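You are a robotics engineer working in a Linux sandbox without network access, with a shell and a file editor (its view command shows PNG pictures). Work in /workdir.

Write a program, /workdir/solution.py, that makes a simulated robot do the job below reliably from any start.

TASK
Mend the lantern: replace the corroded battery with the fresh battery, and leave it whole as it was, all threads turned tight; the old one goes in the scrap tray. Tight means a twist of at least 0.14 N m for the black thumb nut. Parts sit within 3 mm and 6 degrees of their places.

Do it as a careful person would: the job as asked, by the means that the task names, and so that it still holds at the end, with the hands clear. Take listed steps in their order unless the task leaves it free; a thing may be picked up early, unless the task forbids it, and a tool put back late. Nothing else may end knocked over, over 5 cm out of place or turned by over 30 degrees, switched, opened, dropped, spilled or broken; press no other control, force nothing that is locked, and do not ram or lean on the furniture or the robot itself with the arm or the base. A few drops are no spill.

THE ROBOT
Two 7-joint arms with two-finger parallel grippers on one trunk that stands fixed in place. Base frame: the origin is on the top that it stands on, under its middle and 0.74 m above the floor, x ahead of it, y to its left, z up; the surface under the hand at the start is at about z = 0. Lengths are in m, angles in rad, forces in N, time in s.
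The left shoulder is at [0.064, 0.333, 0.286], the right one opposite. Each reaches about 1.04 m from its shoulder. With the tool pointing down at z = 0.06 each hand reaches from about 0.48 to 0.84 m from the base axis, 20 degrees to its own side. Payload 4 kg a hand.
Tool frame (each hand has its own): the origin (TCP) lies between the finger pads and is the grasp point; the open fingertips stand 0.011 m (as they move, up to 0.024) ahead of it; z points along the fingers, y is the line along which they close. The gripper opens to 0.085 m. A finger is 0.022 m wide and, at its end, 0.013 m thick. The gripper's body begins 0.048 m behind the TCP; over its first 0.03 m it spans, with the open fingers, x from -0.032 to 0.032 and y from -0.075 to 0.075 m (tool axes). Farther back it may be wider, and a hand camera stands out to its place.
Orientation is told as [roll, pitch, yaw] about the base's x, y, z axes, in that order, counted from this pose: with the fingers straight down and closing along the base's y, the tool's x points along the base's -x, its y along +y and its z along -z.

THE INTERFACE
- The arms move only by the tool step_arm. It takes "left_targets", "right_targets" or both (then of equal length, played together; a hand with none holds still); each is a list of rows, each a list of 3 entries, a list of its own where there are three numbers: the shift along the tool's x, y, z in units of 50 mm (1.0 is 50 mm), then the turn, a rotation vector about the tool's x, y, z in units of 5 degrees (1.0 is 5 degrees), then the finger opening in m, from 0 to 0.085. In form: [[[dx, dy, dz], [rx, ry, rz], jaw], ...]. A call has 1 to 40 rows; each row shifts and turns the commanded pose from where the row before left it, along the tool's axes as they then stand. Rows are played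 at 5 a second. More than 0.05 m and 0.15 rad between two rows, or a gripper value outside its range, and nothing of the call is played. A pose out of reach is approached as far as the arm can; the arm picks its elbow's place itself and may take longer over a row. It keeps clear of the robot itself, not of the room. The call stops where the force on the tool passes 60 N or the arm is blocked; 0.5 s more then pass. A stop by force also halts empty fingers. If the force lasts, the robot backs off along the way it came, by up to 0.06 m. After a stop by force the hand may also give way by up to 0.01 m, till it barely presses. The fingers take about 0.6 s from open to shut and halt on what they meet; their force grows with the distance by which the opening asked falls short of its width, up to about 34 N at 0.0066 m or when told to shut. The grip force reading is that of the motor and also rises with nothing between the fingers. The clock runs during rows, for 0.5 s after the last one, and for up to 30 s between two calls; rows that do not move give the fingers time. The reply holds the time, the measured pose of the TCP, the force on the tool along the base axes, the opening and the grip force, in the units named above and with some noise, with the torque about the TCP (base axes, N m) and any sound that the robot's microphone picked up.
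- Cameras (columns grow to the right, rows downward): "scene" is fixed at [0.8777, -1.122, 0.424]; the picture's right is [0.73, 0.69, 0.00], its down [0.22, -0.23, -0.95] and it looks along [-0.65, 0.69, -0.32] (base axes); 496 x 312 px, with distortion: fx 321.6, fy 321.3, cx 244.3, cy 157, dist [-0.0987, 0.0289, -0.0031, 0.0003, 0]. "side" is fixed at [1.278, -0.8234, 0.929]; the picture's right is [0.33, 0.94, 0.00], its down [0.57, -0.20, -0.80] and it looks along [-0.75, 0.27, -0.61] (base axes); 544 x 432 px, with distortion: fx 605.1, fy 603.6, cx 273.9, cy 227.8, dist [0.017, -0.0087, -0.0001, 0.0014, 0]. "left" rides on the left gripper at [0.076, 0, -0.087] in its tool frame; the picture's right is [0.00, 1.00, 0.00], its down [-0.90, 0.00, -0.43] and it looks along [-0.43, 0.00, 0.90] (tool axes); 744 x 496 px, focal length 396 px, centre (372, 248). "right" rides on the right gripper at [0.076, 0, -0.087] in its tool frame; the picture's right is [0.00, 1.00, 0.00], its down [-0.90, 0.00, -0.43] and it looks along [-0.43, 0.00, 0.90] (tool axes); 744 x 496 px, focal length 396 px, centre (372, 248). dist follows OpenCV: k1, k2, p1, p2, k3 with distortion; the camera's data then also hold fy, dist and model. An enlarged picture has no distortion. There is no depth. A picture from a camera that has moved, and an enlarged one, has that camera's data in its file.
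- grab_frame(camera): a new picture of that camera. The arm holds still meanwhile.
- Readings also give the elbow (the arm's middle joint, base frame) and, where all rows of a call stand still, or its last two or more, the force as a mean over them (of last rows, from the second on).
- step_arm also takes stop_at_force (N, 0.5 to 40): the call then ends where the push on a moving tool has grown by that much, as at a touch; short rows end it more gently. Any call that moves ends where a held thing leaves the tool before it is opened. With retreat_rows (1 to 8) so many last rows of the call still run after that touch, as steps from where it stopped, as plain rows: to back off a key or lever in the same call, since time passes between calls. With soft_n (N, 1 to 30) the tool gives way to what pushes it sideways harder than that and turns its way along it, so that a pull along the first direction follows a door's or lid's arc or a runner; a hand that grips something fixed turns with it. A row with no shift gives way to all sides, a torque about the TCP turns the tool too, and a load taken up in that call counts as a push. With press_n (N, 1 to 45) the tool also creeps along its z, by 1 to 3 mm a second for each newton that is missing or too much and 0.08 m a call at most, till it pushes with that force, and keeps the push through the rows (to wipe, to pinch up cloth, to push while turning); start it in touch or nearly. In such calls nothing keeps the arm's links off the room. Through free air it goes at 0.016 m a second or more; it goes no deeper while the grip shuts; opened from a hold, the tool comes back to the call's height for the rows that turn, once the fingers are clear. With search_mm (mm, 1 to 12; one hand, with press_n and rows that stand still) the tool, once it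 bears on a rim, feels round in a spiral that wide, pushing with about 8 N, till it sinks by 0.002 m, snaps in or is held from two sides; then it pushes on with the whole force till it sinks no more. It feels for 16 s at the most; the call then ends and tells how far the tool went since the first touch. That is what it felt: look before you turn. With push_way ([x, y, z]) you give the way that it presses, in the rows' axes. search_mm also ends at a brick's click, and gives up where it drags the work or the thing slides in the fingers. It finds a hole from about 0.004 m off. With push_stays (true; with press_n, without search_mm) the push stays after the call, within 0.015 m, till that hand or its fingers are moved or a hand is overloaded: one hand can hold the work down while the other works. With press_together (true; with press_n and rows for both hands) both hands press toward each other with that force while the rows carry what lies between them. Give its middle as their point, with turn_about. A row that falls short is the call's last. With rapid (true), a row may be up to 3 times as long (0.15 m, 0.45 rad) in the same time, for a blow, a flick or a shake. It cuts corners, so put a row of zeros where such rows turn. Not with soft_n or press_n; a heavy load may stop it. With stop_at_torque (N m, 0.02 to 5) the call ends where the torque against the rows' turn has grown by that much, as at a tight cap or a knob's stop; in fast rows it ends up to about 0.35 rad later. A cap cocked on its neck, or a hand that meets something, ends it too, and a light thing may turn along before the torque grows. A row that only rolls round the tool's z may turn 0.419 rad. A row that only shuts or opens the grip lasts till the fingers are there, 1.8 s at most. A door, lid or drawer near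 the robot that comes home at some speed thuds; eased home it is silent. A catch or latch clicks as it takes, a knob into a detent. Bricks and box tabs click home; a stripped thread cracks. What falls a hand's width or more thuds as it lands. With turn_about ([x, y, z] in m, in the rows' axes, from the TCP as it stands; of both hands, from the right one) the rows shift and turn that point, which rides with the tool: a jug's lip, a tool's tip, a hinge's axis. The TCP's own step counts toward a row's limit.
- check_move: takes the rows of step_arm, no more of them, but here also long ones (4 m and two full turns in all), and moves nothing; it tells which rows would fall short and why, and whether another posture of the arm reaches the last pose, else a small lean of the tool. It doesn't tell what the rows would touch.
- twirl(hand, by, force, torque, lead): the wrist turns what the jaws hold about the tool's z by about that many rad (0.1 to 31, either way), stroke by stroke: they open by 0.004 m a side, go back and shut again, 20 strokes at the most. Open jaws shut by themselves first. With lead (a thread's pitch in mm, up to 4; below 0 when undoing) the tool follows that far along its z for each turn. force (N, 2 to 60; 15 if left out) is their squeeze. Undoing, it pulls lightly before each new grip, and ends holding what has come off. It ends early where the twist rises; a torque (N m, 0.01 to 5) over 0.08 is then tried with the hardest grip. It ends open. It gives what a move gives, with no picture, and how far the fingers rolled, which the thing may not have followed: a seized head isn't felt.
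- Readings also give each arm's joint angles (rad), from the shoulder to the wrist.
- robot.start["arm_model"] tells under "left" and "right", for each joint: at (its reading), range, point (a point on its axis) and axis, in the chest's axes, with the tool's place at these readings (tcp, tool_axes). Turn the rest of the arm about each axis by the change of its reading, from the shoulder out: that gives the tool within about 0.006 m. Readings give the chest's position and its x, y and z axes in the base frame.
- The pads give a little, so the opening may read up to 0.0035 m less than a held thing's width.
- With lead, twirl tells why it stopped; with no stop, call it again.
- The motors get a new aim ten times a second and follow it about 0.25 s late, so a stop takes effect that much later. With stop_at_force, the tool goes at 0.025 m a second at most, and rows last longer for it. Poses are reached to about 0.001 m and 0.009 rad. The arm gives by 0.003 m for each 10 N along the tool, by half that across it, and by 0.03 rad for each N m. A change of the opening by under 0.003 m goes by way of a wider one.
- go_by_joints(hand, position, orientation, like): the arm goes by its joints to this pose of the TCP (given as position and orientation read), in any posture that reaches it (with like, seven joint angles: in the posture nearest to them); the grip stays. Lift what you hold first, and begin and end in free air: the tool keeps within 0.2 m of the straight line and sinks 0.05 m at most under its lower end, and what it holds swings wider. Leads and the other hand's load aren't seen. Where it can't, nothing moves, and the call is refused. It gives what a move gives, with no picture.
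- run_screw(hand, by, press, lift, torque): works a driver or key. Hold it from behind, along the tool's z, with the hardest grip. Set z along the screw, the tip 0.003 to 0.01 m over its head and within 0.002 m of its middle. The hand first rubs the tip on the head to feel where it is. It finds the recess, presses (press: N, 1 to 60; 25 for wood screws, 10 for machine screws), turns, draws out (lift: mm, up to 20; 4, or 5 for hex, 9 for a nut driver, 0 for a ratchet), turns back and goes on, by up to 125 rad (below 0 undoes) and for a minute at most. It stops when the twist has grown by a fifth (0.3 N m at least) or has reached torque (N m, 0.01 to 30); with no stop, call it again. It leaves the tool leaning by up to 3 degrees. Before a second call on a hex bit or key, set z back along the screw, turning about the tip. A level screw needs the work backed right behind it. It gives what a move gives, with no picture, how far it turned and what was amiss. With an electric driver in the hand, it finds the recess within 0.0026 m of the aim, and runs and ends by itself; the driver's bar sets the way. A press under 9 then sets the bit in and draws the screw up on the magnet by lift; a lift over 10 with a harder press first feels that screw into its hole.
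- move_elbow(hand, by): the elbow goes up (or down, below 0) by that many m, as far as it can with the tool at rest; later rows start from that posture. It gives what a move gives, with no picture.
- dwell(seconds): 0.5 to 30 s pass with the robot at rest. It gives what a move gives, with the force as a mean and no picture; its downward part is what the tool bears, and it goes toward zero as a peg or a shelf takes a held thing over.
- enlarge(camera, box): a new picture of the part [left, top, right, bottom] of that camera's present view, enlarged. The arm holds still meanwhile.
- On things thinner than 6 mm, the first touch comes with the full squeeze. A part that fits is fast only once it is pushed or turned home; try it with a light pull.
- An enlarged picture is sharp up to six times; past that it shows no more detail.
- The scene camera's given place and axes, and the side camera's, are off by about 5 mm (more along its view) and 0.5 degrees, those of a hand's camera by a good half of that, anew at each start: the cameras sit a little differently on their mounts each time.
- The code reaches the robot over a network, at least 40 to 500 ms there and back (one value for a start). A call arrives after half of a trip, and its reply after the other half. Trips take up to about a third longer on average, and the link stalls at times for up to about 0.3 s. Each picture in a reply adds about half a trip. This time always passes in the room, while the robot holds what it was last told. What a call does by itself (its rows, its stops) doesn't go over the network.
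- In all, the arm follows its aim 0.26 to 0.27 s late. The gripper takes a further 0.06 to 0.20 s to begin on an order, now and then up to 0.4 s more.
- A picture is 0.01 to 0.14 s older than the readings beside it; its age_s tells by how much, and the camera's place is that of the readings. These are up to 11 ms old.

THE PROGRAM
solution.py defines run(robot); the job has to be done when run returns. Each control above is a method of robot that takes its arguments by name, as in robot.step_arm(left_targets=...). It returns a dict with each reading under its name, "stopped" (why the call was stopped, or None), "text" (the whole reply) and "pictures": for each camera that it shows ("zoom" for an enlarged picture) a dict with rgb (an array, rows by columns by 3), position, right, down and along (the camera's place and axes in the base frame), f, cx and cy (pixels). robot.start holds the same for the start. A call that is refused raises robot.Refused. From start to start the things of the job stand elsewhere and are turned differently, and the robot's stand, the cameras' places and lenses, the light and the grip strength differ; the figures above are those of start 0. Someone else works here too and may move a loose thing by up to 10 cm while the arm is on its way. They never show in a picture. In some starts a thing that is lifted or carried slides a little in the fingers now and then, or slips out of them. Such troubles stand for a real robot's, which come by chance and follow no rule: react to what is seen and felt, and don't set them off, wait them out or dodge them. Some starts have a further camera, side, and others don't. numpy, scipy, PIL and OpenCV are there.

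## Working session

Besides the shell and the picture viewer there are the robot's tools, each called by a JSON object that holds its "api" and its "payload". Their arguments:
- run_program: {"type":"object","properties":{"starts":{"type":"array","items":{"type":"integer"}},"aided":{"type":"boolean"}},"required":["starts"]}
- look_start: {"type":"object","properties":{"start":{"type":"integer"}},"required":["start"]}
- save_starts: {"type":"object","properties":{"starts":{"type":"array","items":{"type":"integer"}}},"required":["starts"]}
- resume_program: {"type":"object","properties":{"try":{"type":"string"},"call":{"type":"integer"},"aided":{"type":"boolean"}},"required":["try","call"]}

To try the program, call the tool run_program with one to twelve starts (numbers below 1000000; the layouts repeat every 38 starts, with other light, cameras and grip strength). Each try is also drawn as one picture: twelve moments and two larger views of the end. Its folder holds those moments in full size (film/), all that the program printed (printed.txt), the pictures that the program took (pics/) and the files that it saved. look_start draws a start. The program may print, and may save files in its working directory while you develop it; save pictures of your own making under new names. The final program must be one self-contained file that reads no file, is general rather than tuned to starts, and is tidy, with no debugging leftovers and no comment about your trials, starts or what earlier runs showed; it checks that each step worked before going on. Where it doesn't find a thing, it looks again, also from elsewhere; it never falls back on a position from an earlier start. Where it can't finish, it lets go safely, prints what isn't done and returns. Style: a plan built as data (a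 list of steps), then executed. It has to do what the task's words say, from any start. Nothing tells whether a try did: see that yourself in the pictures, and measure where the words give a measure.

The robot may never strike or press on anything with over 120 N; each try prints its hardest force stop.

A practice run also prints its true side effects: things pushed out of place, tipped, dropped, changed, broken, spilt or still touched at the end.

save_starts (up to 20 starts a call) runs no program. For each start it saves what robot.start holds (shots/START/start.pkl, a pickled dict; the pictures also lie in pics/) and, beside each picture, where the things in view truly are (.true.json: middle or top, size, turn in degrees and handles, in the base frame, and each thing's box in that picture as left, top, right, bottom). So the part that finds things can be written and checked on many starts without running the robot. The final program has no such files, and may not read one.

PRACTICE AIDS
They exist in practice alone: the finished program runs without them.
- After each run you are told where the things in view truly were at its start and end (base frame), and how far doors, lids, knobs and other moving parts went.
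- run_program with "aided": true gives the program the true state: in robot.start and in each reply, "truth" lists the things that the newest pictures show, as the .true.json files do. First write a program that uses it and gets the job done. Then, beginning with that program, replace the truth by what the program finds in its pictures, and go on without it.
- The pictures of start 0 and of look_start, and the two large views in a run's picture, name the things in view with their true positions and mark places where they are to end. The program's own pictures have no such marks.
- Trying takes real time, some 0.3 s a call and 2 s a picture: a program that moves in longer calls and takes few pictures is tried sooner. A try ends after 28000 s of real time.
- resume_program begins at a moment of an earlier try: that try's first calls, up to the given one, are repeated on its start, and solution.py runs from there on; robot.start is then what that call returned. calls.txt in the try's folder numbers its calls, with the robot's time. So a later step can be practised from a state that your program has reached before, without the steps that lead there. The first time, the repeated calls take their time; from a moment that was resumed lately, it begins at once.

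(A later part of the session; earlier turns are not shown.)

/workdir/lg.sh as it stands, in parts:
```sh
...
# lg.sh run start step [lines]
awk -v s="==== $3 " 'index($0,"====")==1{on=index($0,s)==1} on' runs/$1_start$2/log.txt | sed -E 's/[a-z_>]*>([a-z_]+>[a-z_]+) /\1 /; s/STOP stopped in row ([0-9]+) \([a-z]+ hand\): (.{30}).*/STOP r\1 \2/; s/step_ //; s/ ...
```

```bash
cd /workdir; sed -n 120,200p runs/031_start121/log.txt | sed -E 's/[a-z_>]*>([a-z_]+>[a-z_]+) /\1 /' | cut -c1-190; echo; sed -n 140,190p runs/031_start122/log.txt | sed -E 's/[a-z_>]*>([a-z_]+>[a-z_]+) /\1 /' | cut -c1-190
```

```text
  81 t278 step_ r take>unscrew (0.3067 -0.2218 0.1829) y-0.56 w0.0211 F(2.7 -1.1 2.6)
  82 t280 step_ r unscrew>on_thread (0.3062 -0.2220 0.1830) y-0.56 w0.0211 F(0.2 0.0 -2.2)
  83 t281 step_ r unscrew>on_thread (0.3062 -0.2221 0.1831) y-0.56 w0.0211 F(0.1 -0.3 -6.1)
  84 t290 step_ r unscrew>regrip (0.3058 -0.2214 0.1823) y1.52 w0.0320 F(-0.2 0.2 -0.3)
  85 t298 step_ r take>unscrew (0.3058 -0.2219 0.1831) y-0.56 w0.0211 F(-0.8 -2.6 3.7)
  86 t299 step_ r unscrew>on_thread (0.3056 -0.2220 0.1832) y-0.56 w0.0211 F(0.3 0.1 -2.6)
  87 t307 step_ r unscrew>regrip (0.3060 -0.2211 0.1838) y1.52 w0.0319 F(0.2 -0.4 -0.1)
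  88 t315 step_ r take>unscrew (0.3066 -0.2219 0.1844) y-0.56 w0.0208 F(2.0 0.9 2.8)
  89 t317 step_ r unscrew>on_thread (0.3053 -0.2222 0.1842) y-0.56 w0.0208 F(0.1 0.7 -2.7)
  90 t325 step_ r unscrew>regrip (0.3064 -0.2222 0.1844) y1.51 w0.0319 F(0.2 1.3 0.4)
  91 t333 step_ r take>unscrew (0.3059 -0.2219 0.1848) y-0.56 w0.0215 F(-1.7 -0.2 2.6)
  92 t334 step_ r unscrew>on_thread (0.3059 -0.2219 0.1849) y-0.56 w0.0215 F(0.0 0.4 -3.1)
  93 t342 step_ r unscrew>regrip (0.3058 -0.2229 0.1836) y1.52 w0.0321 F(-0.3 -0.6 -0.3)
  94 t351 step_ r take>unscrew (0.3075 -0.2220 0.1846) y-0.57 w0.0211 F(-2.1 1.3 0.2)
  95 t352 step_ r unscrew>on_thread (0.3068 -0.2225 0.1847) y-0.57 w0.0211 F(0.6 1.1 -2.9)
  96 t360 step_ r unscrew>regrip (0.3048 -0.2218 0.1846) y1.52 w0.0320 F(0.3 -0.1 0.0)
  97 t368 step_ r take>unscrew (0.3055 -0.2219 0.1852) y-0.57 w0.0209 F(0.5 -0.1 0.7)
  98 t370 step_ r unscrew>on_thread (0.3055 -0.2219 0.1852) y-0.57 w0.0209 F(0.3 0.8 0.4)
  99 t371 step_ r unscrew>on_thread (0.3050 -0.2218 0.1855) y-0.57 w0.0209 F(0.2 0.1 -5.3)
 100 t380 step_ r unscrew>regrip (0.3057 -0.2223 0.1841) y1.52 w0.0320 F(0.5 -0.2 -1.1)
 101 t388 step_ r take>unscrew (0.3052 -0.2225 0.1847) y-0.56 w0.0213 F(-1.5 0.8 0.3)
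 102 t389 step_ r unscrew>on_thread (0.3057 -0.2227 0.1848) y-0.57 w0.0213 F(-0.5 1.0 -4.0)
 103 t398 step_ r unscrew>regrip (0.3060 -0.2227 0.1856) y1.51 w0.0320 F(0.6 0.1 0.0)
 104 t406 step_ r take>unscrew (0.3051 -0.2222 0.1857) y-0.57 w0.0214 F(1.0 0.0 -0.1)
 105 t407 step_ r unscrew>on_thread (0.3053 -0.2223 0.1869) y-0.58 w0.0214 F(0.4 0.2 0.0)
 106 t409 step_ r unscrew>on_thread (0.3053 -0.2222 0.1879) y-0.58 w0.0214 F(0.1 -0.1 0.1)
 107 t410 step_ r unscrew>on_thread (0.3052 -0.2222 0.1891) y-0.58 w0.0214 F(-0.1 0.2 -0.4)
 108 t412 step_ r unscrew>grip (0.3052 -0.2222 0.1890) y-0.58 w0.0211 F(-0.2 -0.2 0.1)
 109 t413 step_ r pick_up>take (0.3059 -0.2215 0.2019) y-0.58 w0.0211 F(0.2 -0.1 -0.5)
 110 t414 step_ r take>go (0.3063 -0.2234 0.2270) y-0.58 w0.0211 F(-0.5 0.9 0.9)
#### INJECT first nut at [ 0.305 -0.222  0.219] speed 0.05 from lantern 0.06
 111 t416 step_ r take>go (0.3048 -0.2226 0.2573) y-0.58 w0.0264 F(0.8 0.5 -0.5)
 112 t417 step_ r take>go (0.3048 -0.2226 0.2573) y-0.58 w0.0264 F(0.3 0.3 0.1)
 113 t418 step_ r go>grip (0.3048 -0.2226 0.2573) y-0.58 w0.0125 F(0.0 -0.1 -0.1)
!!!! TROUBLE INJECTED first nut [('take_off', 1779), ('pick_up', 1574), ('_take', 2069), ('take', 1543), ('go', 664), ('_line', 2093), ('_drop', 2083)]
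 114 t420 go_by r move>swing (0.3747 -0.2226 0.3187) y-0.71 w0.0125 F(0.4 1.1 -0.2)
 115 t420 grab_ r close_views>view pic27
 116 t426 go_by r move>swing (0.3053 -0.3629 0.3195) y-2.57 w0.0125 F(0.6 -0.2 -0.2)
 117 t426 grab_ r close_views>view pic28
       trace first nut True ERR(-0.1 -0.1 -0.1) 0.0F tilt 0/1.4 lantern [([0.305, -0.222, 0.166], 0), ([0.389, -0.318, 0.161], 0)]
==== 4 take off the first nut (call 117)
 118 t441 go_by r move>swing (0.3052 -0.2220 0.2836) y1.46 w0.0125 F(0.1 0.0 -0.6) cpu5.9
 119 t441 grab_ r hover_over>view pic29
       sight lantern good 155/168 doubt 0.1 ERR(0.5 -0.1 -0.0) 0.0F tilt 0/0.0
       sight first nut good 26/31 doubt 0.2 ERR(0.2 0.1 -0.1) 0.0F tilt 0/1.4
 120 t443 step_ r reach_for>grip (0.3053 -0.2220 0.2837) y1.46 w0.0341 F(-0.1 -0.1 -0.2)
 121 t446 step_ r take>reach_for (0.3043 -0.2211 0.2147) y1.48 w0.0341 F(0.1 -0.4 0.5)
 122 t446 grab_ r reach_for>view pic30
       sight lantern good 147/176 doubt 0.1 ERR(-0.1 -0.2 -0.0) -0.0F tilt 0/0.0
       sight first nut good 35/38 doubt 0.2 ERR(-0.2 0.2 -0.1) 0.0F tilt 0/1.4
 123 t449 step_ r take>reach_for (0.3050 -0.2207 0.1843) y1.48 w0.0341 F(0.5 -1.3 0.4)
 124 t449 grab_ r reach_for>view pic31
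       sight lantern good 108/158 doubt 0.1 ERR(0.1 -0.2 -0.0) -0.1F tilt 0/0.0
       sight first nut good 39/43 doubt 0.2 ERR(0.0 0.2 -0.1) 0.0F tilt 0/1.4
 125 t451 step_ r take>grip (0.3052 -0.2206 0.1845) y1.48 w0.0214 F(0.3 -0.1 0.3)
 126 t452 step_ r take>unscrew (0.3053 -0.2206 0.1845) y1.48 w0.0214 F(-1.7 -0.8 8.2)
 127 t455 step_ r take>unscrew (0.3062 -0.2209 0.1824) y2.27 w0.0214 F(0.7 0.3 8.2)
 128 t462 step_ r take>unscrew (0.3057 -0.2205 0.1823) y-0.60 w0.0214 F(-0.7 0.8 2.8)
 129 t464 step_ r unscrew>on_thread (0.3060 -0.2214 0.1825) y-0.60 w0.0214 F(-1.0 1.7 -0.1)
 130 t465 step_ r unscrew>on_thread (0.3061 -0.2214 0.1848) y-0.60 w0.0214 F(-0.1 -0.2 -0.1)
 131 t466 step_ r unscrew>on_thread (0.3055 -0.2206 0.1868) y-0.60 w0.0214 F(0.1 0.0 -0.2)
 132 t467 step_ r unscrew>grip (0.3055 -0.2206 0.1868) y-0.60 w0.0214 F(-0.1 0.1 -0.3)
 133 t469 step_ r pick_up>take (0.3053 -0.2212 0.2000) y-0.60 w0.0214 F(-0.5 -0.3 0.3)
 134 t472 step_ r take>go (0.3069 -0.2214 0.2843) y-0.59 w0.0214 F(-0.1 -0.5 0.1)
 135 t472 grab_ r sight_held>view pic32
       held first nut True good 25/29 doubt 0.4 ERR(1.2 -0.2 -1.9) 0.0 tilt 0/0.6 in hand [-0.3  0.1 27.2]
 136 t478 go_by r move>swing (0.2495 -0.1271 0.1763) y-0.69 w0.0214 F(-2.2 0.2 4.4) STOP stopped (right hand): the force on the tool passed its limit at 78 N (the readings are from after the
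!!!! TROUBLE stopped (right hand): the force on the tool passed its limit at 78 N (the readings are from after the stop); the commanded pose is now the measured one [('take_off', 1781), ('se
==== 4 take off the first nut (call 136)
 137 t485 go_by r move>swing (0.2243 0.0754 0.1500) y-1.96 w0.0214 F(0.1 -0.7 0.3) | stops so far: 1, the hardest at 78 N cpu2.2
 138 t485 grab_ r sight_held>view pic33
       held first nut True good 26/29 doubt 0.4 ERR(-0.8 -0.8 -1.1) 0.0 tilt 0/0.1 in hand [-0.2  0.  27.1]
 139 t490 step_ r set_down>go (0.2257 0.0744 0.0568) y-1.96 w0.0214 F(0.2 0.3 -0.6) | stops so far: 1, the hardest at 78 N
 140 t495 step_ r set_down>touch (0.2243 0.0745 0.0256) y-1.96 w0.0214 F(0.0 0.3 0.3) STOP stopped in row 18 (right hand): the force on the tool changed by as much as was asked; the commande
 141 t496 step_ r release>grip (0.2243 0.0745 0.0255) y-1.96 w0.0346 F(0.3 -0.2 0.3) | stops so far: 1, the hardest at 78 N
 142 t499 step_ r release>go (0.2261 0.0735 0.0648) y-1.96 w0.0346 F(-0.2 0.3 -0.5) | stops so far: 1, the hardest at 78 N
 143 t501 step_ r release>go (0.2241 0.0770 0.1500) y-1.96 w0.0346 F(-0.2 0.4 -0.2) | stops so far: 1, the hardest at 78 N
==== 5 take off the second nut (call 143)
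 144 t507 go_by r move>swing (0.2697 -0.3230 0.4006) y1.68 w0.0339 F(0.1 0.2 0.6) | stops so far: 1, the hardest at 78 N
 145 t510 go_by r move>swing (0.3898 -0.3186 0.2787) y1.07 w0.0339 F(0.6 0.3 -0.5) | stops so far: 1, the hardest at 78 N
 146 t510 grab_ r hover_over>view pic34

 101 t383 step_ r unscrew>on_thread (0.3278 -0.4253 0.1882) y-1.30 w0.0219 F(0.2 -0.0 0.0)
 102 t384 step_ r unscrew>grip (0.3276 -0.4252 0.1884) y-1.30 w0.0219 F(0.1 0.2 -0.2)
 103 t386 step_ r pick_up>take (0.3278 -0.4251 0.2007) y-1.30 w0.0219 F(0.0 0.4 -0.5)
 104 t388 step_ r take>go (0.3274 -0.4256 0.2504) y-1.30 w0.0219 F(0.6 -0.4 0.8)
#### INJECT first nut at [ 0.328 -0.425  0.243] speed 0.05 from lantern 0.06
 105 t389 step_ r take>go (0.3277 -0.4253 0.2800) y-1.30 w0.0269 F(0.2 0.9 -0.1)
 106 t390 step_ r take>go (0.3276 -0.4252 0.2796) y-1.30 w0.0269 F(-0.2 0.0 0.1)
 107 t391 step_ r go>grip (0.3276 -0.4252 0.2796) y-1.30 w0.0124 F(0.0 0.2 0.1)
!!!! TROUBLE INJECTED first nut [('take_off', 1779), ('pick_up', 1574), ('_take', 2069), ('take', 1543), ('go', 664), ('_line', 2093), ('_drop', 2083)]
 108 t394 go_by r move>swing (0.3278 -0.4952 0.3189) y-1.59 w0.0124 F(-0.3 0.0 0.1)
 109 t394 grab_ r close_views>view pic27
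 110 t397 go_by r move>swing (0.1872 -0.4254 0.3186) y-1.68 w0.0124 F(-0.4 0.8 0.4)
 111 t397 grab_ r close_views>view pic28
       trace first nut True ERR(-0.9 0.2 0.5) 0.0 tilt 0/4.1 lantern [([0.356, -0.301, 0.161], 0), ([0.327, -0.425, 0.166], 0)]
==== 4 take off the first nut (call 111)
 112 t416 go_by r move>swing (0.3277 -0.4251 0.2844) y0.70 w0.0124 F(0.6 -0.6 0.3) cpu6.1
 113 t416 grab_ r hover_over>view pic29
       sight lantern good 113/120 doubt 0.1 ERR(-0.2 -0.6 -0.0) -0.1 tilt 0/0.0
       sight first nut good 30/32 doubt 0.2 ERR(-0.8 -0.3 0.5) 0.0 tilt 0/4.1
 114 t418 step_ r reach_for>grip (0.3277 -0.4251 0.2844) y0.70 w0.0336 F(0.2 0.1 0.1)
 115 t422 step_ r take>reach_for (0.3281 -0.4263 0.2163) y0.70 w0.0336 F(0.0 -0.2 0.3)
 116 t422 grab_ r reach_for>view pic30
       sight lantern good 95/116 doubt 0.1 ERR(-0.3 -0.6 -0.0) -0.1 tilt 0/0.0
       sight first nut good 37/40 doubt 0.2 ERR(-0.8 -0.3 0.5) 0.0 tilt 0/4.1
 117 t425 step_ r take>reach_for (0.3280 -0.4256 0.1835) y0.71 w0.0336 F(-0.2 -0.2 0.0)
 118 t425 grab_ r reach_for>view pic31
       sight lantern good 85/110 doubt 0.2 ERR(-0.1 -0.5 -0.0) -0.1 tilt 0/0.0
       sight first nut good 38/46 doubt 0.1 ERR(-0.7 -0.2 0.5) 0.0 tilt 0/4.1
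 119 t428 step_ r take>grip (0.3279 -0.4255 0.1837) y0.71 w0.0216 F(-0.2 0.1 0.4)
 120 t429 step_ r take>unscrew (0.3280 -0.4256 0.1836) y0.71 w0.0216 F(-2.2 0.5 8.3)
 121 t431 step_ r take>unscrew (0.3290 -0.4267 0.1830) y1.49 w0.0216 F(1.0 -0.1 9.2)
 122 t438 step_ r take>unscrew (0.3280 -0.4264 0.1829) y-1.37 w0.0216 F(0.5 0.0 3.2)
 123 t440 step_ r unscrew>on_thread (0.3276 -0.4257 0.1840) y-1.37 w0.0216 F(0.7 -0.8 0.3)
 124 t441 step_ r unscrew>on_thread (0.3276 -0.4257 0.1848) y-1.37 w0.0216 F(-0.0 0.2 0.1)
 125 t443 step_ r unscrew>on_thread (0.3280 -0.4264 0.1873) y-1.37 w0.0216 F(0.1 -0.0 0.1)
 126 t444 step_ r unscrew>grip (0.3280 -0.4264 0.1873) y-1.37 w0.0216 F(0.0 0.0 -0.1)
 127 t445 step_ r pick_up>take (0.3282 -0.4260 0.1986) y-1.37 w0.0216 F(-0.3 -0.4 -0.1)
 128 t448 step_ r take>go (0.3279 -0.4256 0.2880) y-1.37 w0.0216 F(0.6 -0.2 0.1)
 129 t448 grab_ r sight_held>view pic32
       held first nut True good 30/32 doubt 0.4 ERR(-0.1 0.1 -0.3) 0.0F tilt 0/0.1 in hand [-0.3 -0.1 26.3]
 130 t457 go_by r move>swing (0.5505 -0.4754 0.1496) y2.86 w0.0216 F(-0.3 0.0 0.9) cpu1.7
 131 t457 grab_ r sight_held>view pic33
       held first nut True good 24/32 doubt 0.4 ERR(-0.6 -0.3 -0.2) 0.0F tilt 0/0.2 in hand [-0.1 -0.1 25.8]
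 132 t462 step_ r set_down>go (0.5503 -0.4754 0.0567) y2.85 w0.0216 F(0.1 0.0 0.2)
 133 t467 step_ r set_down>touch (0.5503 -0.4750 0.0261) y2.85 w0.0216 F(-0.2 -0.2 0.4) STOP stopped in row 19 (right hand): the force on the tool changed by as much as was asked; the comman
 134 t468 step_ r release>grip (0.5503 -0.4751 0.0260) y2.85 w0.0345 F(-0.0 -0.0 0.4)
 135 t471 step_ r release>go (0.5508 -0.4755 0.0656) y2.85 w0.0345 F(-0.3 0.1 -0.7)
 136 t474 step_ r release>go (0.5500 -0.4752 0.1506) y2.85 w0.0345 F(-0.3 -0.4 -0.1)
==== 5 take off the second nut (call 136)
 137 t481 go_by r move>swing (0.3559 -0.3007 0.2787) y1.14 w0.0345 F(0.3 0.4 0.3)
 138 t481 grab_ r hover_over>view pic34
```

```bash
cd /workdir; cat > /tmp/j.py <<'E'
import json,sys,numpy as np
np.set_printoptions(precision=3,suppress=True,linewidth=200)
run,a,b=sys.argv[1],int(sys.argv[2]),int(sys.argv[3])
for l in open(f'/workdir/runs/{run}/log.jsonl'):
    d=json.loads(l)
    if a<=d['n']<=b:
        r=d['reply']; side=d['args'].get('hand') or d['args'].get('camera') or ('left' if 'left_targets' in d['args'] else 'right')
        if d['call']=='grab_frame':
            print(d['n'],'grab',[(t['name'],np.round(t['centre'],3).tolist(),t.get('yaw'),t.get('tilt')) for t in r.get('truth',[]) if 'body' in t['name'] or 'nut' in t['name']]); continue
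        print(d['n'],d['call'],side,np.array(r[side+'_position']),np.array(r[side+'_orientation']),np.array(r[side+'_joint angles']), 'like',np.array(d['args'].get('like',[])), 't',r['time'])
        if r.get('stopped'): print(r['text'][:600])
E
python3 /tmp/j.py 031_start121 132 147; python3 /tmp/j.py 031_start122 127 139; ls runs/031_start121 | head -30
```

```text
132 step_arm right [ 0.305 -0.221  0.187] [ 0.011  0.002 -0.596] [-0.065  0.101 -0.506  2.21   0.058  0.836  2.066] like [] t 467.4
133 step_arm right [ 0.305 -0.221  0.2  ] [ 0.01   0.002 -0.596] [-0.075  0.072 -0.506  2.183  0.037  0.887  2.094] like [] t 468.9
134 step_arm right [ 0.307 -0.221  0.284] [ 0.01   0.002 -0.595] [-0.101 -0.058 -0.469  1.984 -0.035  1.201  2.19 ] like [] t 471.5
135 grab [('red lantern body', [0.244, -0.199, 0.08], 161.0, 0), ('black thumb nut', [0.306, -0.221, 0.268], 36.0, 0), ('black thumb nut', [0.184, -0.178, 0.161], 161.0, 0)]
136 go_by_joints right [ 0.249 -0.127  0.176] [ 0.002 -0.007 -0.693] [ 0.75   0.122 -0.079  2.215  0.023  0.803  1.606] like [0.922 0.204 0.    2.348 0.    0.59  1.505] t 477.8
time: 477.8
left_position: [0.2441, 0.2292, 0.4004]
left_orientation: [0.002, -0.002, 2.646]
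left_contact_force: [-0.4, 0.2, -0.6]
left_wrist_torque: [0.01, 0.01, 0.01]
left_grip_width: 0.0445
left_finger_force: 0.1
left_joint angles: [0.496, -0.25, 0.003, 1.768, -0.002, 1.623, 0.003]
left_elbow: [-0.0309, 0.3834, 0.6941]
right_position: [0.2495, -0.1271, 0.1763]
right_orientation: [0.002, -0.007, -0.693]
right_contact_force: [-2.2, 0.2, 4.4]
right_wrist_torque: [-0.03, 0.14, 0.04]
right_grip_width: 0.0214
right_finger_force: 41.7
right_joint angles: [0.75, 0.122, -0.079, 2.215, 0.023, 0.803, 
137 go_by_joints right [0.224 0.075 0.15 ] [-0.002  0.    -1.958] [ 1.199  0.48   0.026  1.78  -0.017  0.881  0.017] like [1.181 0.48  0.    1.779 0.    0.882 0.003] t 485.4
138 grab [('red lantern body', [0.228, -0.184, 0.08], 161.0, 0), ('black thumb nut', [0.225, 0.076, 0.133], -42.0, 0), ('black thumb nut', [0.168, -0.163, 0.161], 161.0, 0)]
139 step_arm right [0.226 0.074 0.057] [-0.002  0.002 -1.958] [ 1.187  0.646  0.012  1.873 -0.016  0.621  0.019] like [] t 490.3
140 step_arm right [0.224 0.074 0.026] [-0.002  0.002 -1.958] [ 1.187  0.71   0.009  1.89  -0.016  0.539  0.017] like [] t 494.6
time: 494.6
left_position: [0.2442, 0.2291, 0.4004]
left_orientation: [0.002, -0.002, 2.646]
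left_contact_force: [0.0, 0.0, -0.9]
left_wrist_torque: [0.0, -0.01, 0.0]
left_grip_width: 0.0445
left_finger_force: 0.0
left_joint angles: [0.496, -0.25, 0.003, 1.768, -0.002, 1.623, 0.005]
left_elbow: [-0.0309, 0.3834, 0.6941]
right_position: [0.2243, 0.0745, 0.0256]
right_orientation: [-0.002, 0.002, -1.958]
right_contact_force: [0.0, 0.3, 0.3]
right_wrist_torque: [-0.03, -0.01, -0.02]
right_grip_width: 0.0214
right_finger_force: 41.4
right_joint angles: [1.187, 0.71, 0.009, 1.89, -0.016, 0.539, 0.0
141 step_arm right [0.224 0.074 0.025] [ 0.005 -0.005 -1.958] [ 1.196  0.714  0.016  1.885 -0.01   0.548  0.009] like [] t 496.0
142 step_arm right [0.226 0.073 0.065] [ 0.005 -0.005 -1.958] [ 1.19   0.632  0.014  1.864 -0.005  0.651  0.009] like [] t 498.7
143 step_arm right [0.224 0.077 0.15 ] [ 0.005 -0.002 -1.958] [ 1.192  0.483  0.007  1.772  0.002  0.888 -0.005] like [] t 501.4
144 go_by_joints right [ 0.27  -0.323  0.401] [ 0.002 -0.002  1.675] [ 0.037 -0.248  0.007  1.766  0.     1.625 -1.496] like [ 0.028 -0.25   0.     1.769  0.     1.622 -1.494] t 507.0
145 go_by_joints right [ 0.39  -0.319  0.279] [0.003 0.002 1.075] [-0.002  0.094 -0.035  1.857  0.003  1.194 -2.1  ] like [ 0.031  0.089  0.     1.861  0.     1.192 -2.096] t 509.6
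146 grab [('red lantern body', [0.228, -0.184, 0.08], 161.0, 0), ('black thumb nut', [0.225, 0.075, 0.009], -42.0, 0), ('black thumb nut', [0.168, -0.163, 0.161], 161.0, 0)]
147 go_by_joints right [ 0.288 -0.136  0.29 ] [0.    0.    1.749] [ 0.349  0.019 -0.358  1.901  0.007  1.223 -2.103] like [ 0.7    0.01   0.     1.908  0.     1.224 -2.096] t 515.5
127 step_arm right [ 0.328 -0.426  0.199] [ 0.002  0.    -1.37 ] [-0.977  0.141 -0.693  2.136  0.113  0.899  1.99 ] like [] t 445.4
128 step_arm right [ 0.328 -0.426  0.288] [ 0.002  0.    -1.37 ] [-1.023 -0.01  -0.658  1.934 -0.007  1.215  2.14 ] like [] t 448.2
129 grab [('red lantern body', [0.365, -0.478, 0.08], 126.0, 0), ('black thumb nut', [0.402, -0.53, 0.161], 126.0, 0), ('black thumb nut', [0.328, -0.426, 0.271], 143.0, 0)]
130 go_by_joints right [ 0.55  -0.475  0.15 ] [ 0.002 -0.002  2.859] [-0.298  0.627 -0.014  1.508  0.012  1.009 -0.002] like [-0.29   0.623  0.     1.511  0.     1.007  0.003] t 457.2
131 grab [('red lantern body', [0.365, -0.478, 0.08], 126.0, 0), ('black thumb nut', [0.402, -0.53, 0.161], 126.0, 0), ('black thumb nut', [0.551, -0.475, 0.133], 26.0, 0)]
132 step_arm right [ 0.55  -0.475  0.057] [-0.003  0.004  2.85 ] [-0.3    0.761 -0.01   1.604  0.005  0.773 -0.002] like [] t 462.4
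133 step_arm right [ 0.55  -0.475  0.026] [-0.003  0.002  2.85 ] [-0.298  0.815 -0.009  1.618  0.005  0.705 -0.002] like [] t 466.9
time: 466.9
left_position: [0.2445, 0.2297, 0.3998]
left_orientation: [0.0, -0.002, 2.637]
left_contact_force: [1.1, 0.7, 0.3]
left_wrist_torque: [0.04, 0.01, -0.02]
left_grip_width: 0.0444
left_finger_force: 0.1
left_joint angles: [0.471, -0.248, -0.014, 1.768, -0.003, 1.623, 0.019]
left_elbow: [-0.0295, 0.3809, 0.693]
right_position: [0.5503, -0.475, 0.0261]
right_orientation: [-0.003, 0.002, 2.85]
right_contact_force: [-0.2, -0.2, 0.4]
right_wrist_torque: [0.01, 0.01, 0.01]
right_grip_width: 0.0216
right_finger_force: 35.8
right_joint angles: [-0.298, 0.815, -0.009, 1.618, 0.005, 0.705, -0.
134 step_arm right [ 0.55  -0.475  0.026] [-0.003  0.002  2.85 ] [-0.298  0.815 -0.009  1.618  0.005  0.705 -0.002] like [] t 468.2
135 step_arm right [ 0.551 -0.475  0.066] [-0.003  0.004  2.85 ] [-0.298  0.747 -0.01   1.595  0.003  0.796 -0.002] like [] t 470.9
136 step_arm right [ 0.55  -0.475  0.151] [-0.003  0.004  2.85 ] [-0.298  0.62  -0.009  1.515  0.002  1.004  0.   ] like [] t 473.6
137 go_by_joints right [ 0.356 -0.301  0.279] [-0.003  0.     1.14 ] [ 0.108  0.012  0.012  1.944  0.     1.182 -2.098] like [ 0.093  0.015  0.     1.94  -0.     1.186 -2.095] t 481.2
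138 grab [('red lantern body', [0.365, -0.478, 0.08], 126.0, 0), ('black thumb nut', [0.402, -0.53, 0.161], 126.0, 0), ('black thumb nut', [0.551, -0.475, 0.009], 25.0, 0)]
139 go_by_joints right [ 0.356 -0.231  0.29 ] [-0.004  0.004  1.368] [ 0.227  0.042 -0.101  1.874  0.009  1.223 -2.105] like [ 0.318  0.04   0.     1.877 -0.     1.224 -2.096] t 485.9
calls.txt
ck00.pkl
ck01.pkl
ck02.pkl
ck03.pkl
ck04.pkl
ck05.pkl
ck06.pkl
ckend.pkl
film
film.png
log.jsonl
log.txt
pics
printed.txt
solution.py
```

```bash
cd /workdir; cat > /tmp/k.py <<'E'
import json,sys,numpy as np
np.set_printoptions(precision=4,suppress=True,linewidth=200)
run,a,b=sys.argv[1],int(sys.argv[2]),int(sys.argv[3])
for l in open(f'/workdir/runs/{run}/log.jsonl'):
    d=json.loads(l)
    if a<=d['n']<=b:
        r=d['reply']; side=d['args'].get('hand') or d['args'].get('camera') or ('left' if 'left_targets' in d['args'] else 'right')
        if d['call']=='grab_frame':
            print(d['n'],'grab',[(t['name'],np.round(t['centre'],4).tolist(),t.get('yaw'),t.get('tilt')) for t in r.get('truth',[]) if 'body' in t['name'] or 'nut' in t['name']]); continue
        extra=[l for l in r["text"].splitlines() if not l.startswith(("left", "right", "time", "chest", "truth", "head"))]
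        print(d['n'],d['where'][-22:],np.array(r[side+'_position']),np.array(r[side+'_orientation']),r[side+'_contact_force'],r[side+'_wrist_torque'],extra)
E
python3 /tmp/k.py 031_start121 66 76;  python3 /tmp/k.py 031_start121 122 135; python3 /tmp/k.py 031_start122 116 129; cat runs/031_start121/printed.txt | tail -40 | cut -c1-300
```

```text
66 up>take>reach_for>grip [ 0.3059 -0.2224  0.2787] [-0.003  0.002  1.457] [0.6, 0.3, -0.4] [0.02, 0.01, -0.01] []
67 pick_up>take>reach_for [ 0.3052 -0.2221  0.2088] [ 0.004 -0.005  1.457] [-0.5, -0.3, -0.1] [0.0, -0.03, -0.01] []
68 grab [('red lantern body', [0.346, -0.271, 0.08], -50.0, 0), ('black thumb nut', [0.306, -0.222, 0.161], -50.0, 0), ('black thumb nut', [0.387, -0.321, 0.161], -50.0, 0)]
69 pick_up>take>reach_for [ 0.3055 -0.2222  0.1806] [0.    0.003 1.449] [0.4, 0.3, 0.3] [-0.02, 0.0, 0.01] []
70 grab [('red lantern body', [0.346, -0.271, 0.08], -50.0, 0), ('black thumb nut', [0.306, -0.222, 0.161], -50.0, 0), ('black thumb nut', [0.387, -0.321, 0.161], -50.0, 0)]
71 _off>pick_up>take>grip [ 0.3056 -0.2222  0.1808] [0.    0.003 1.449] [-0.6, -0.2, -0.5] [0.03, -0.03, 0.0] []
72 f>pick_up>take>unscrew [ 0.3056 -0.2221  0.1808] [0.    0.003 1.449] [-2.7, -0.1, 10.1] [-0.03, 0.06, 0.01] []
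73 f>pick_up>take>unscrew [ 0.3057 -0.2221  0.1808] [0.    0.003 2.246] [-1.2, -0.5, 8.6] [-0.01, 0.07, 0.0] []
74 f>pick_up>take>unscrew [ 0.3053 -0.2223  0.1813] [ 0.002 -0.005 -0.634] [-0.4, 0.1, -0.1] [-0.02, 0.01, -0.01] []
75 take>unscrew>on_thread [ 0.3057 -0.2219  0.1813] [ 0.002 -0.006 -0.635] [-2.5, -0.7, 0.9] [0.03, -0.02, -0.02] []
76 take>unscrew>on_thread [ 0.306  -0.2223  0.1813] [ 0.002 -0.006 -0.635] [-0.2, 0.5, -2.9] [-0.03, 0.02, -0.01] []
122 grab [('red lantern body', [0.347, -0.27, 0.08], -49.0, 0), ('black thumb nut', [0.305, -0.222, 0.166], -177.0, 0), ('black thumb nut', [0.389, -0.318, 0.161], -49.0, 0)]
123 pick_up>take>reach_for [ 0.305  -0.2207  0.1843] [-0.004 -0.002  1.482] [0.5, -1.3, 0.4] [0.03, -0.02, 0.01] []
124 grab [('red lantern body', [0.347, -0.27, 0.08], -49.0, 0), ('black thumb nut', [0.305, -0.222, 0.166], -177.0, 0), ('black thumb nut', [0.389, -0.318, 0.161], -49.0, 0)]
125 _off>pick_up>take>grip [ 0.3052 -0.2206  0.1845] [-0.005 -0.002  1.482] [1.4, -0.6, -0.8] [0.0, 0.01, -0.03] []
126 f>pick_up>take>unscrew [ 0.3053 -0.2206  0.1845] [-0.005 -0.002  1.482] [-1.9, -1.5, 10.9] [-0.01, 0.09, -0.01] []
127 f>pick_up>take>unscrew [ 0.3062 -0.2209  0.1824] [-0.005 -0.002  2.274] [0.7, 0.3, 8.2] [-0.01, 0.05, -0.34] []
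128 f>pick_up>take>unscrew [ 0.3057 -0.2205  0.1823] [ 0.004  0.004 -0.597] [-0.4, 1.3, 3.4] [-0.13, 0.18, -0.2] []
129 take>unscrew>on_thread [ 0.306  -0.2214  0.1825] [ 0.005  0.004 -0.599] [0.1, 0.2, 0.2] [0.01, -0.01, 0.05] []
130 take>unscrew>on_thread [ 0.3061 -0.2214  0.1848] [ 0.011  0.002 -0.596] [-0.3, -0.4, 0.5] [0.01, -0.03, 0.01] []
131 take>unscrew>on_thread [ 0.3055 -0.2206  0.1868] [ 0.011  0.002 -0.596] [-0.6, 0.1, 0.6] [0.01, 0.01, -0.01] []
132 k_up>take>unscrew>grip [ 0.3055 -0.2206  0.1868] [ 0.011  0.002 -0.596] [-0.9, 0.3, 0.0] [-0.03, 0.0, -0.03] []
133 take_off>pick_up>take [ 0.3053 -0.2212  0.2   ] [ 0.01   0.002 -0.596] [-0.5, -0.3, 0.3] [0.02, 0.02, 0.04] []
134 ke_off>pick_up>take>go [ 0.3069 -0.2214  0.2843] [ 0.01   0.002 -0.595] [-0.1, -0.5, 0.1] [-0.01, 0.02, -0.04] []
135 grab [('red lantern body', [0.244, -0.199, 0.08], 161.0, 0), ('black thumb nut', [0.306, -0.221, 0.268], 36.0, 0), ('black thumb nut', [0.184, -0.178, 0.161], 161.0, 0)]
116 grab [('red lantern body', [0.342, -0.363, 0.08], -103.0, 0), ('black thumb nut', [0.356, -0.301, 0.161], -103.0, 0), ('black thumb nut', [0.327, -0.425, 0.166], -88.0, 0)]
117 pick_up>take>reach_for [ 0.328  -0.4256  0.1835] [0.004 0.    0.712] [-0.2, -0.2, 0.0] [-0.03, 0.0, 0.03] []
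118 grab [('red lantern body', [0.342, -0.363, 0.08], -103.0, 0), ('black thumb nut', [0.356, -0.301, 0.161], -103.0, 0), ('black thumb nut', [0.327, -0.425, 0.166], -88.0, 0)]
119 _off>pick_up>take>grip [ 0.3279 -0.4255  0.1837] [0.004 0.    0.712] [0.2, 1.1, 0.6] [0.01, -0.01, -0.03] []
120 f>pick_up>take>unscrew [ 0.328  -0.4256  0.1836] [0.004 0.    0.712] [-2.0, 0.7, 10.2] [0.07, 0.09, 0.04] []
121 f>pick_up>take>unscrew [ 0.329  -0.4267  0.183 ] [-0.003  0.002  1.494] [1.0, -0.1, 9.2] [0.03, 0.08, -0.39] []
122 f>pick_up>take>unscrew [ 0.328  -0.4264  0.1829] [ 0.002  0.    -1.372] [-0.1, -0.1, 3.2] [0.01, 0.05, -0.16] []
123 take>unscrew>on_thread [ 0.3276 -0.4257  0.184 ] [ 0.002  0.    -1.369] [0.9, -1.0, 0.2] [-0.01, -0.03, -0.04] []
124 take>unscrew>on_thread [ 0.3276 -0.4257  0.1848] [ 0.002  0.    -1.37 ] [0.1, -0.2, -0.8] [0.02, 0.03, 0.01] []
125 take>unscrew>on_thread [ 0.328  -0.4264  0.1873] [ 0.002  0.    -1.37 ] [0.5, -0.1, -0.2] [-0.02, 0.0, -0.03] []
126 k_up>take>unscrew>grip [ 0.328  -0.4264  0.1873] [ 0.002  0.    -1.37 ] [0.4, -0.7, -0.1] [-0.01, -0.01, 0.05] []
127 take_off>pick_up>take [ 0.3282 -0.426   0.1986] [ 0.002  0.    -1.37 ] [-0.3, -0.4, -0.1] [-0.01, 0.02, -0.01] []
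128 ke_off>pick_up>take>go [ 0.3279 -0.4256  0.288 ] [ 0.002  0.    -1.37 ] [0.6, -0.2, 0.1] [-0.01, -0.03, 0.03] []
129 grab [('red lantern body', [0.365, -0.478, 0.08], 126.0, 0), ('black thumb nut', [0.402, -0.53, 0.161], 126.0, 0), ('black thumb nut', [0.328, -0.426, 0.271], 143.0, 0)]
To take off the first nut: INJECTED first nut.
To take off the first nut: stopped (right hand): the force on the tool passed its limit at 78 N (the readings are from after the stop); the commanded pose is now the measured one.
To take off the second nut: the second nut was not where it had been.
To take off the second nut: the second nut is not to be seen.
To take off the second nut: the second nut is not to be seen.
To take off the second nut: the second nut is not to be seen.
To take off the hood: the hood sticks.
To take off the hood: the hood sticks.
To take off the hood: the hood sticks.
To take off the hood: the hood sticks.
To take off the hood: the hood sticks.
To take off the hood: the hood sticks.
To take off the hood: the hood sticks.
To take off the hood: the hood sticks.
Not done: take off the hood; take off the globe; take off the deck; see which way the battery lies; take out the bar; scrap the corroded battery; put in the fresh battery; put back the bar; put back the deck; put back the globe; put back the hood; screw on the second nut; screw on the first nut; tig
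sim 1379 real 2644 cpu 365 calls 426 pics 114
```

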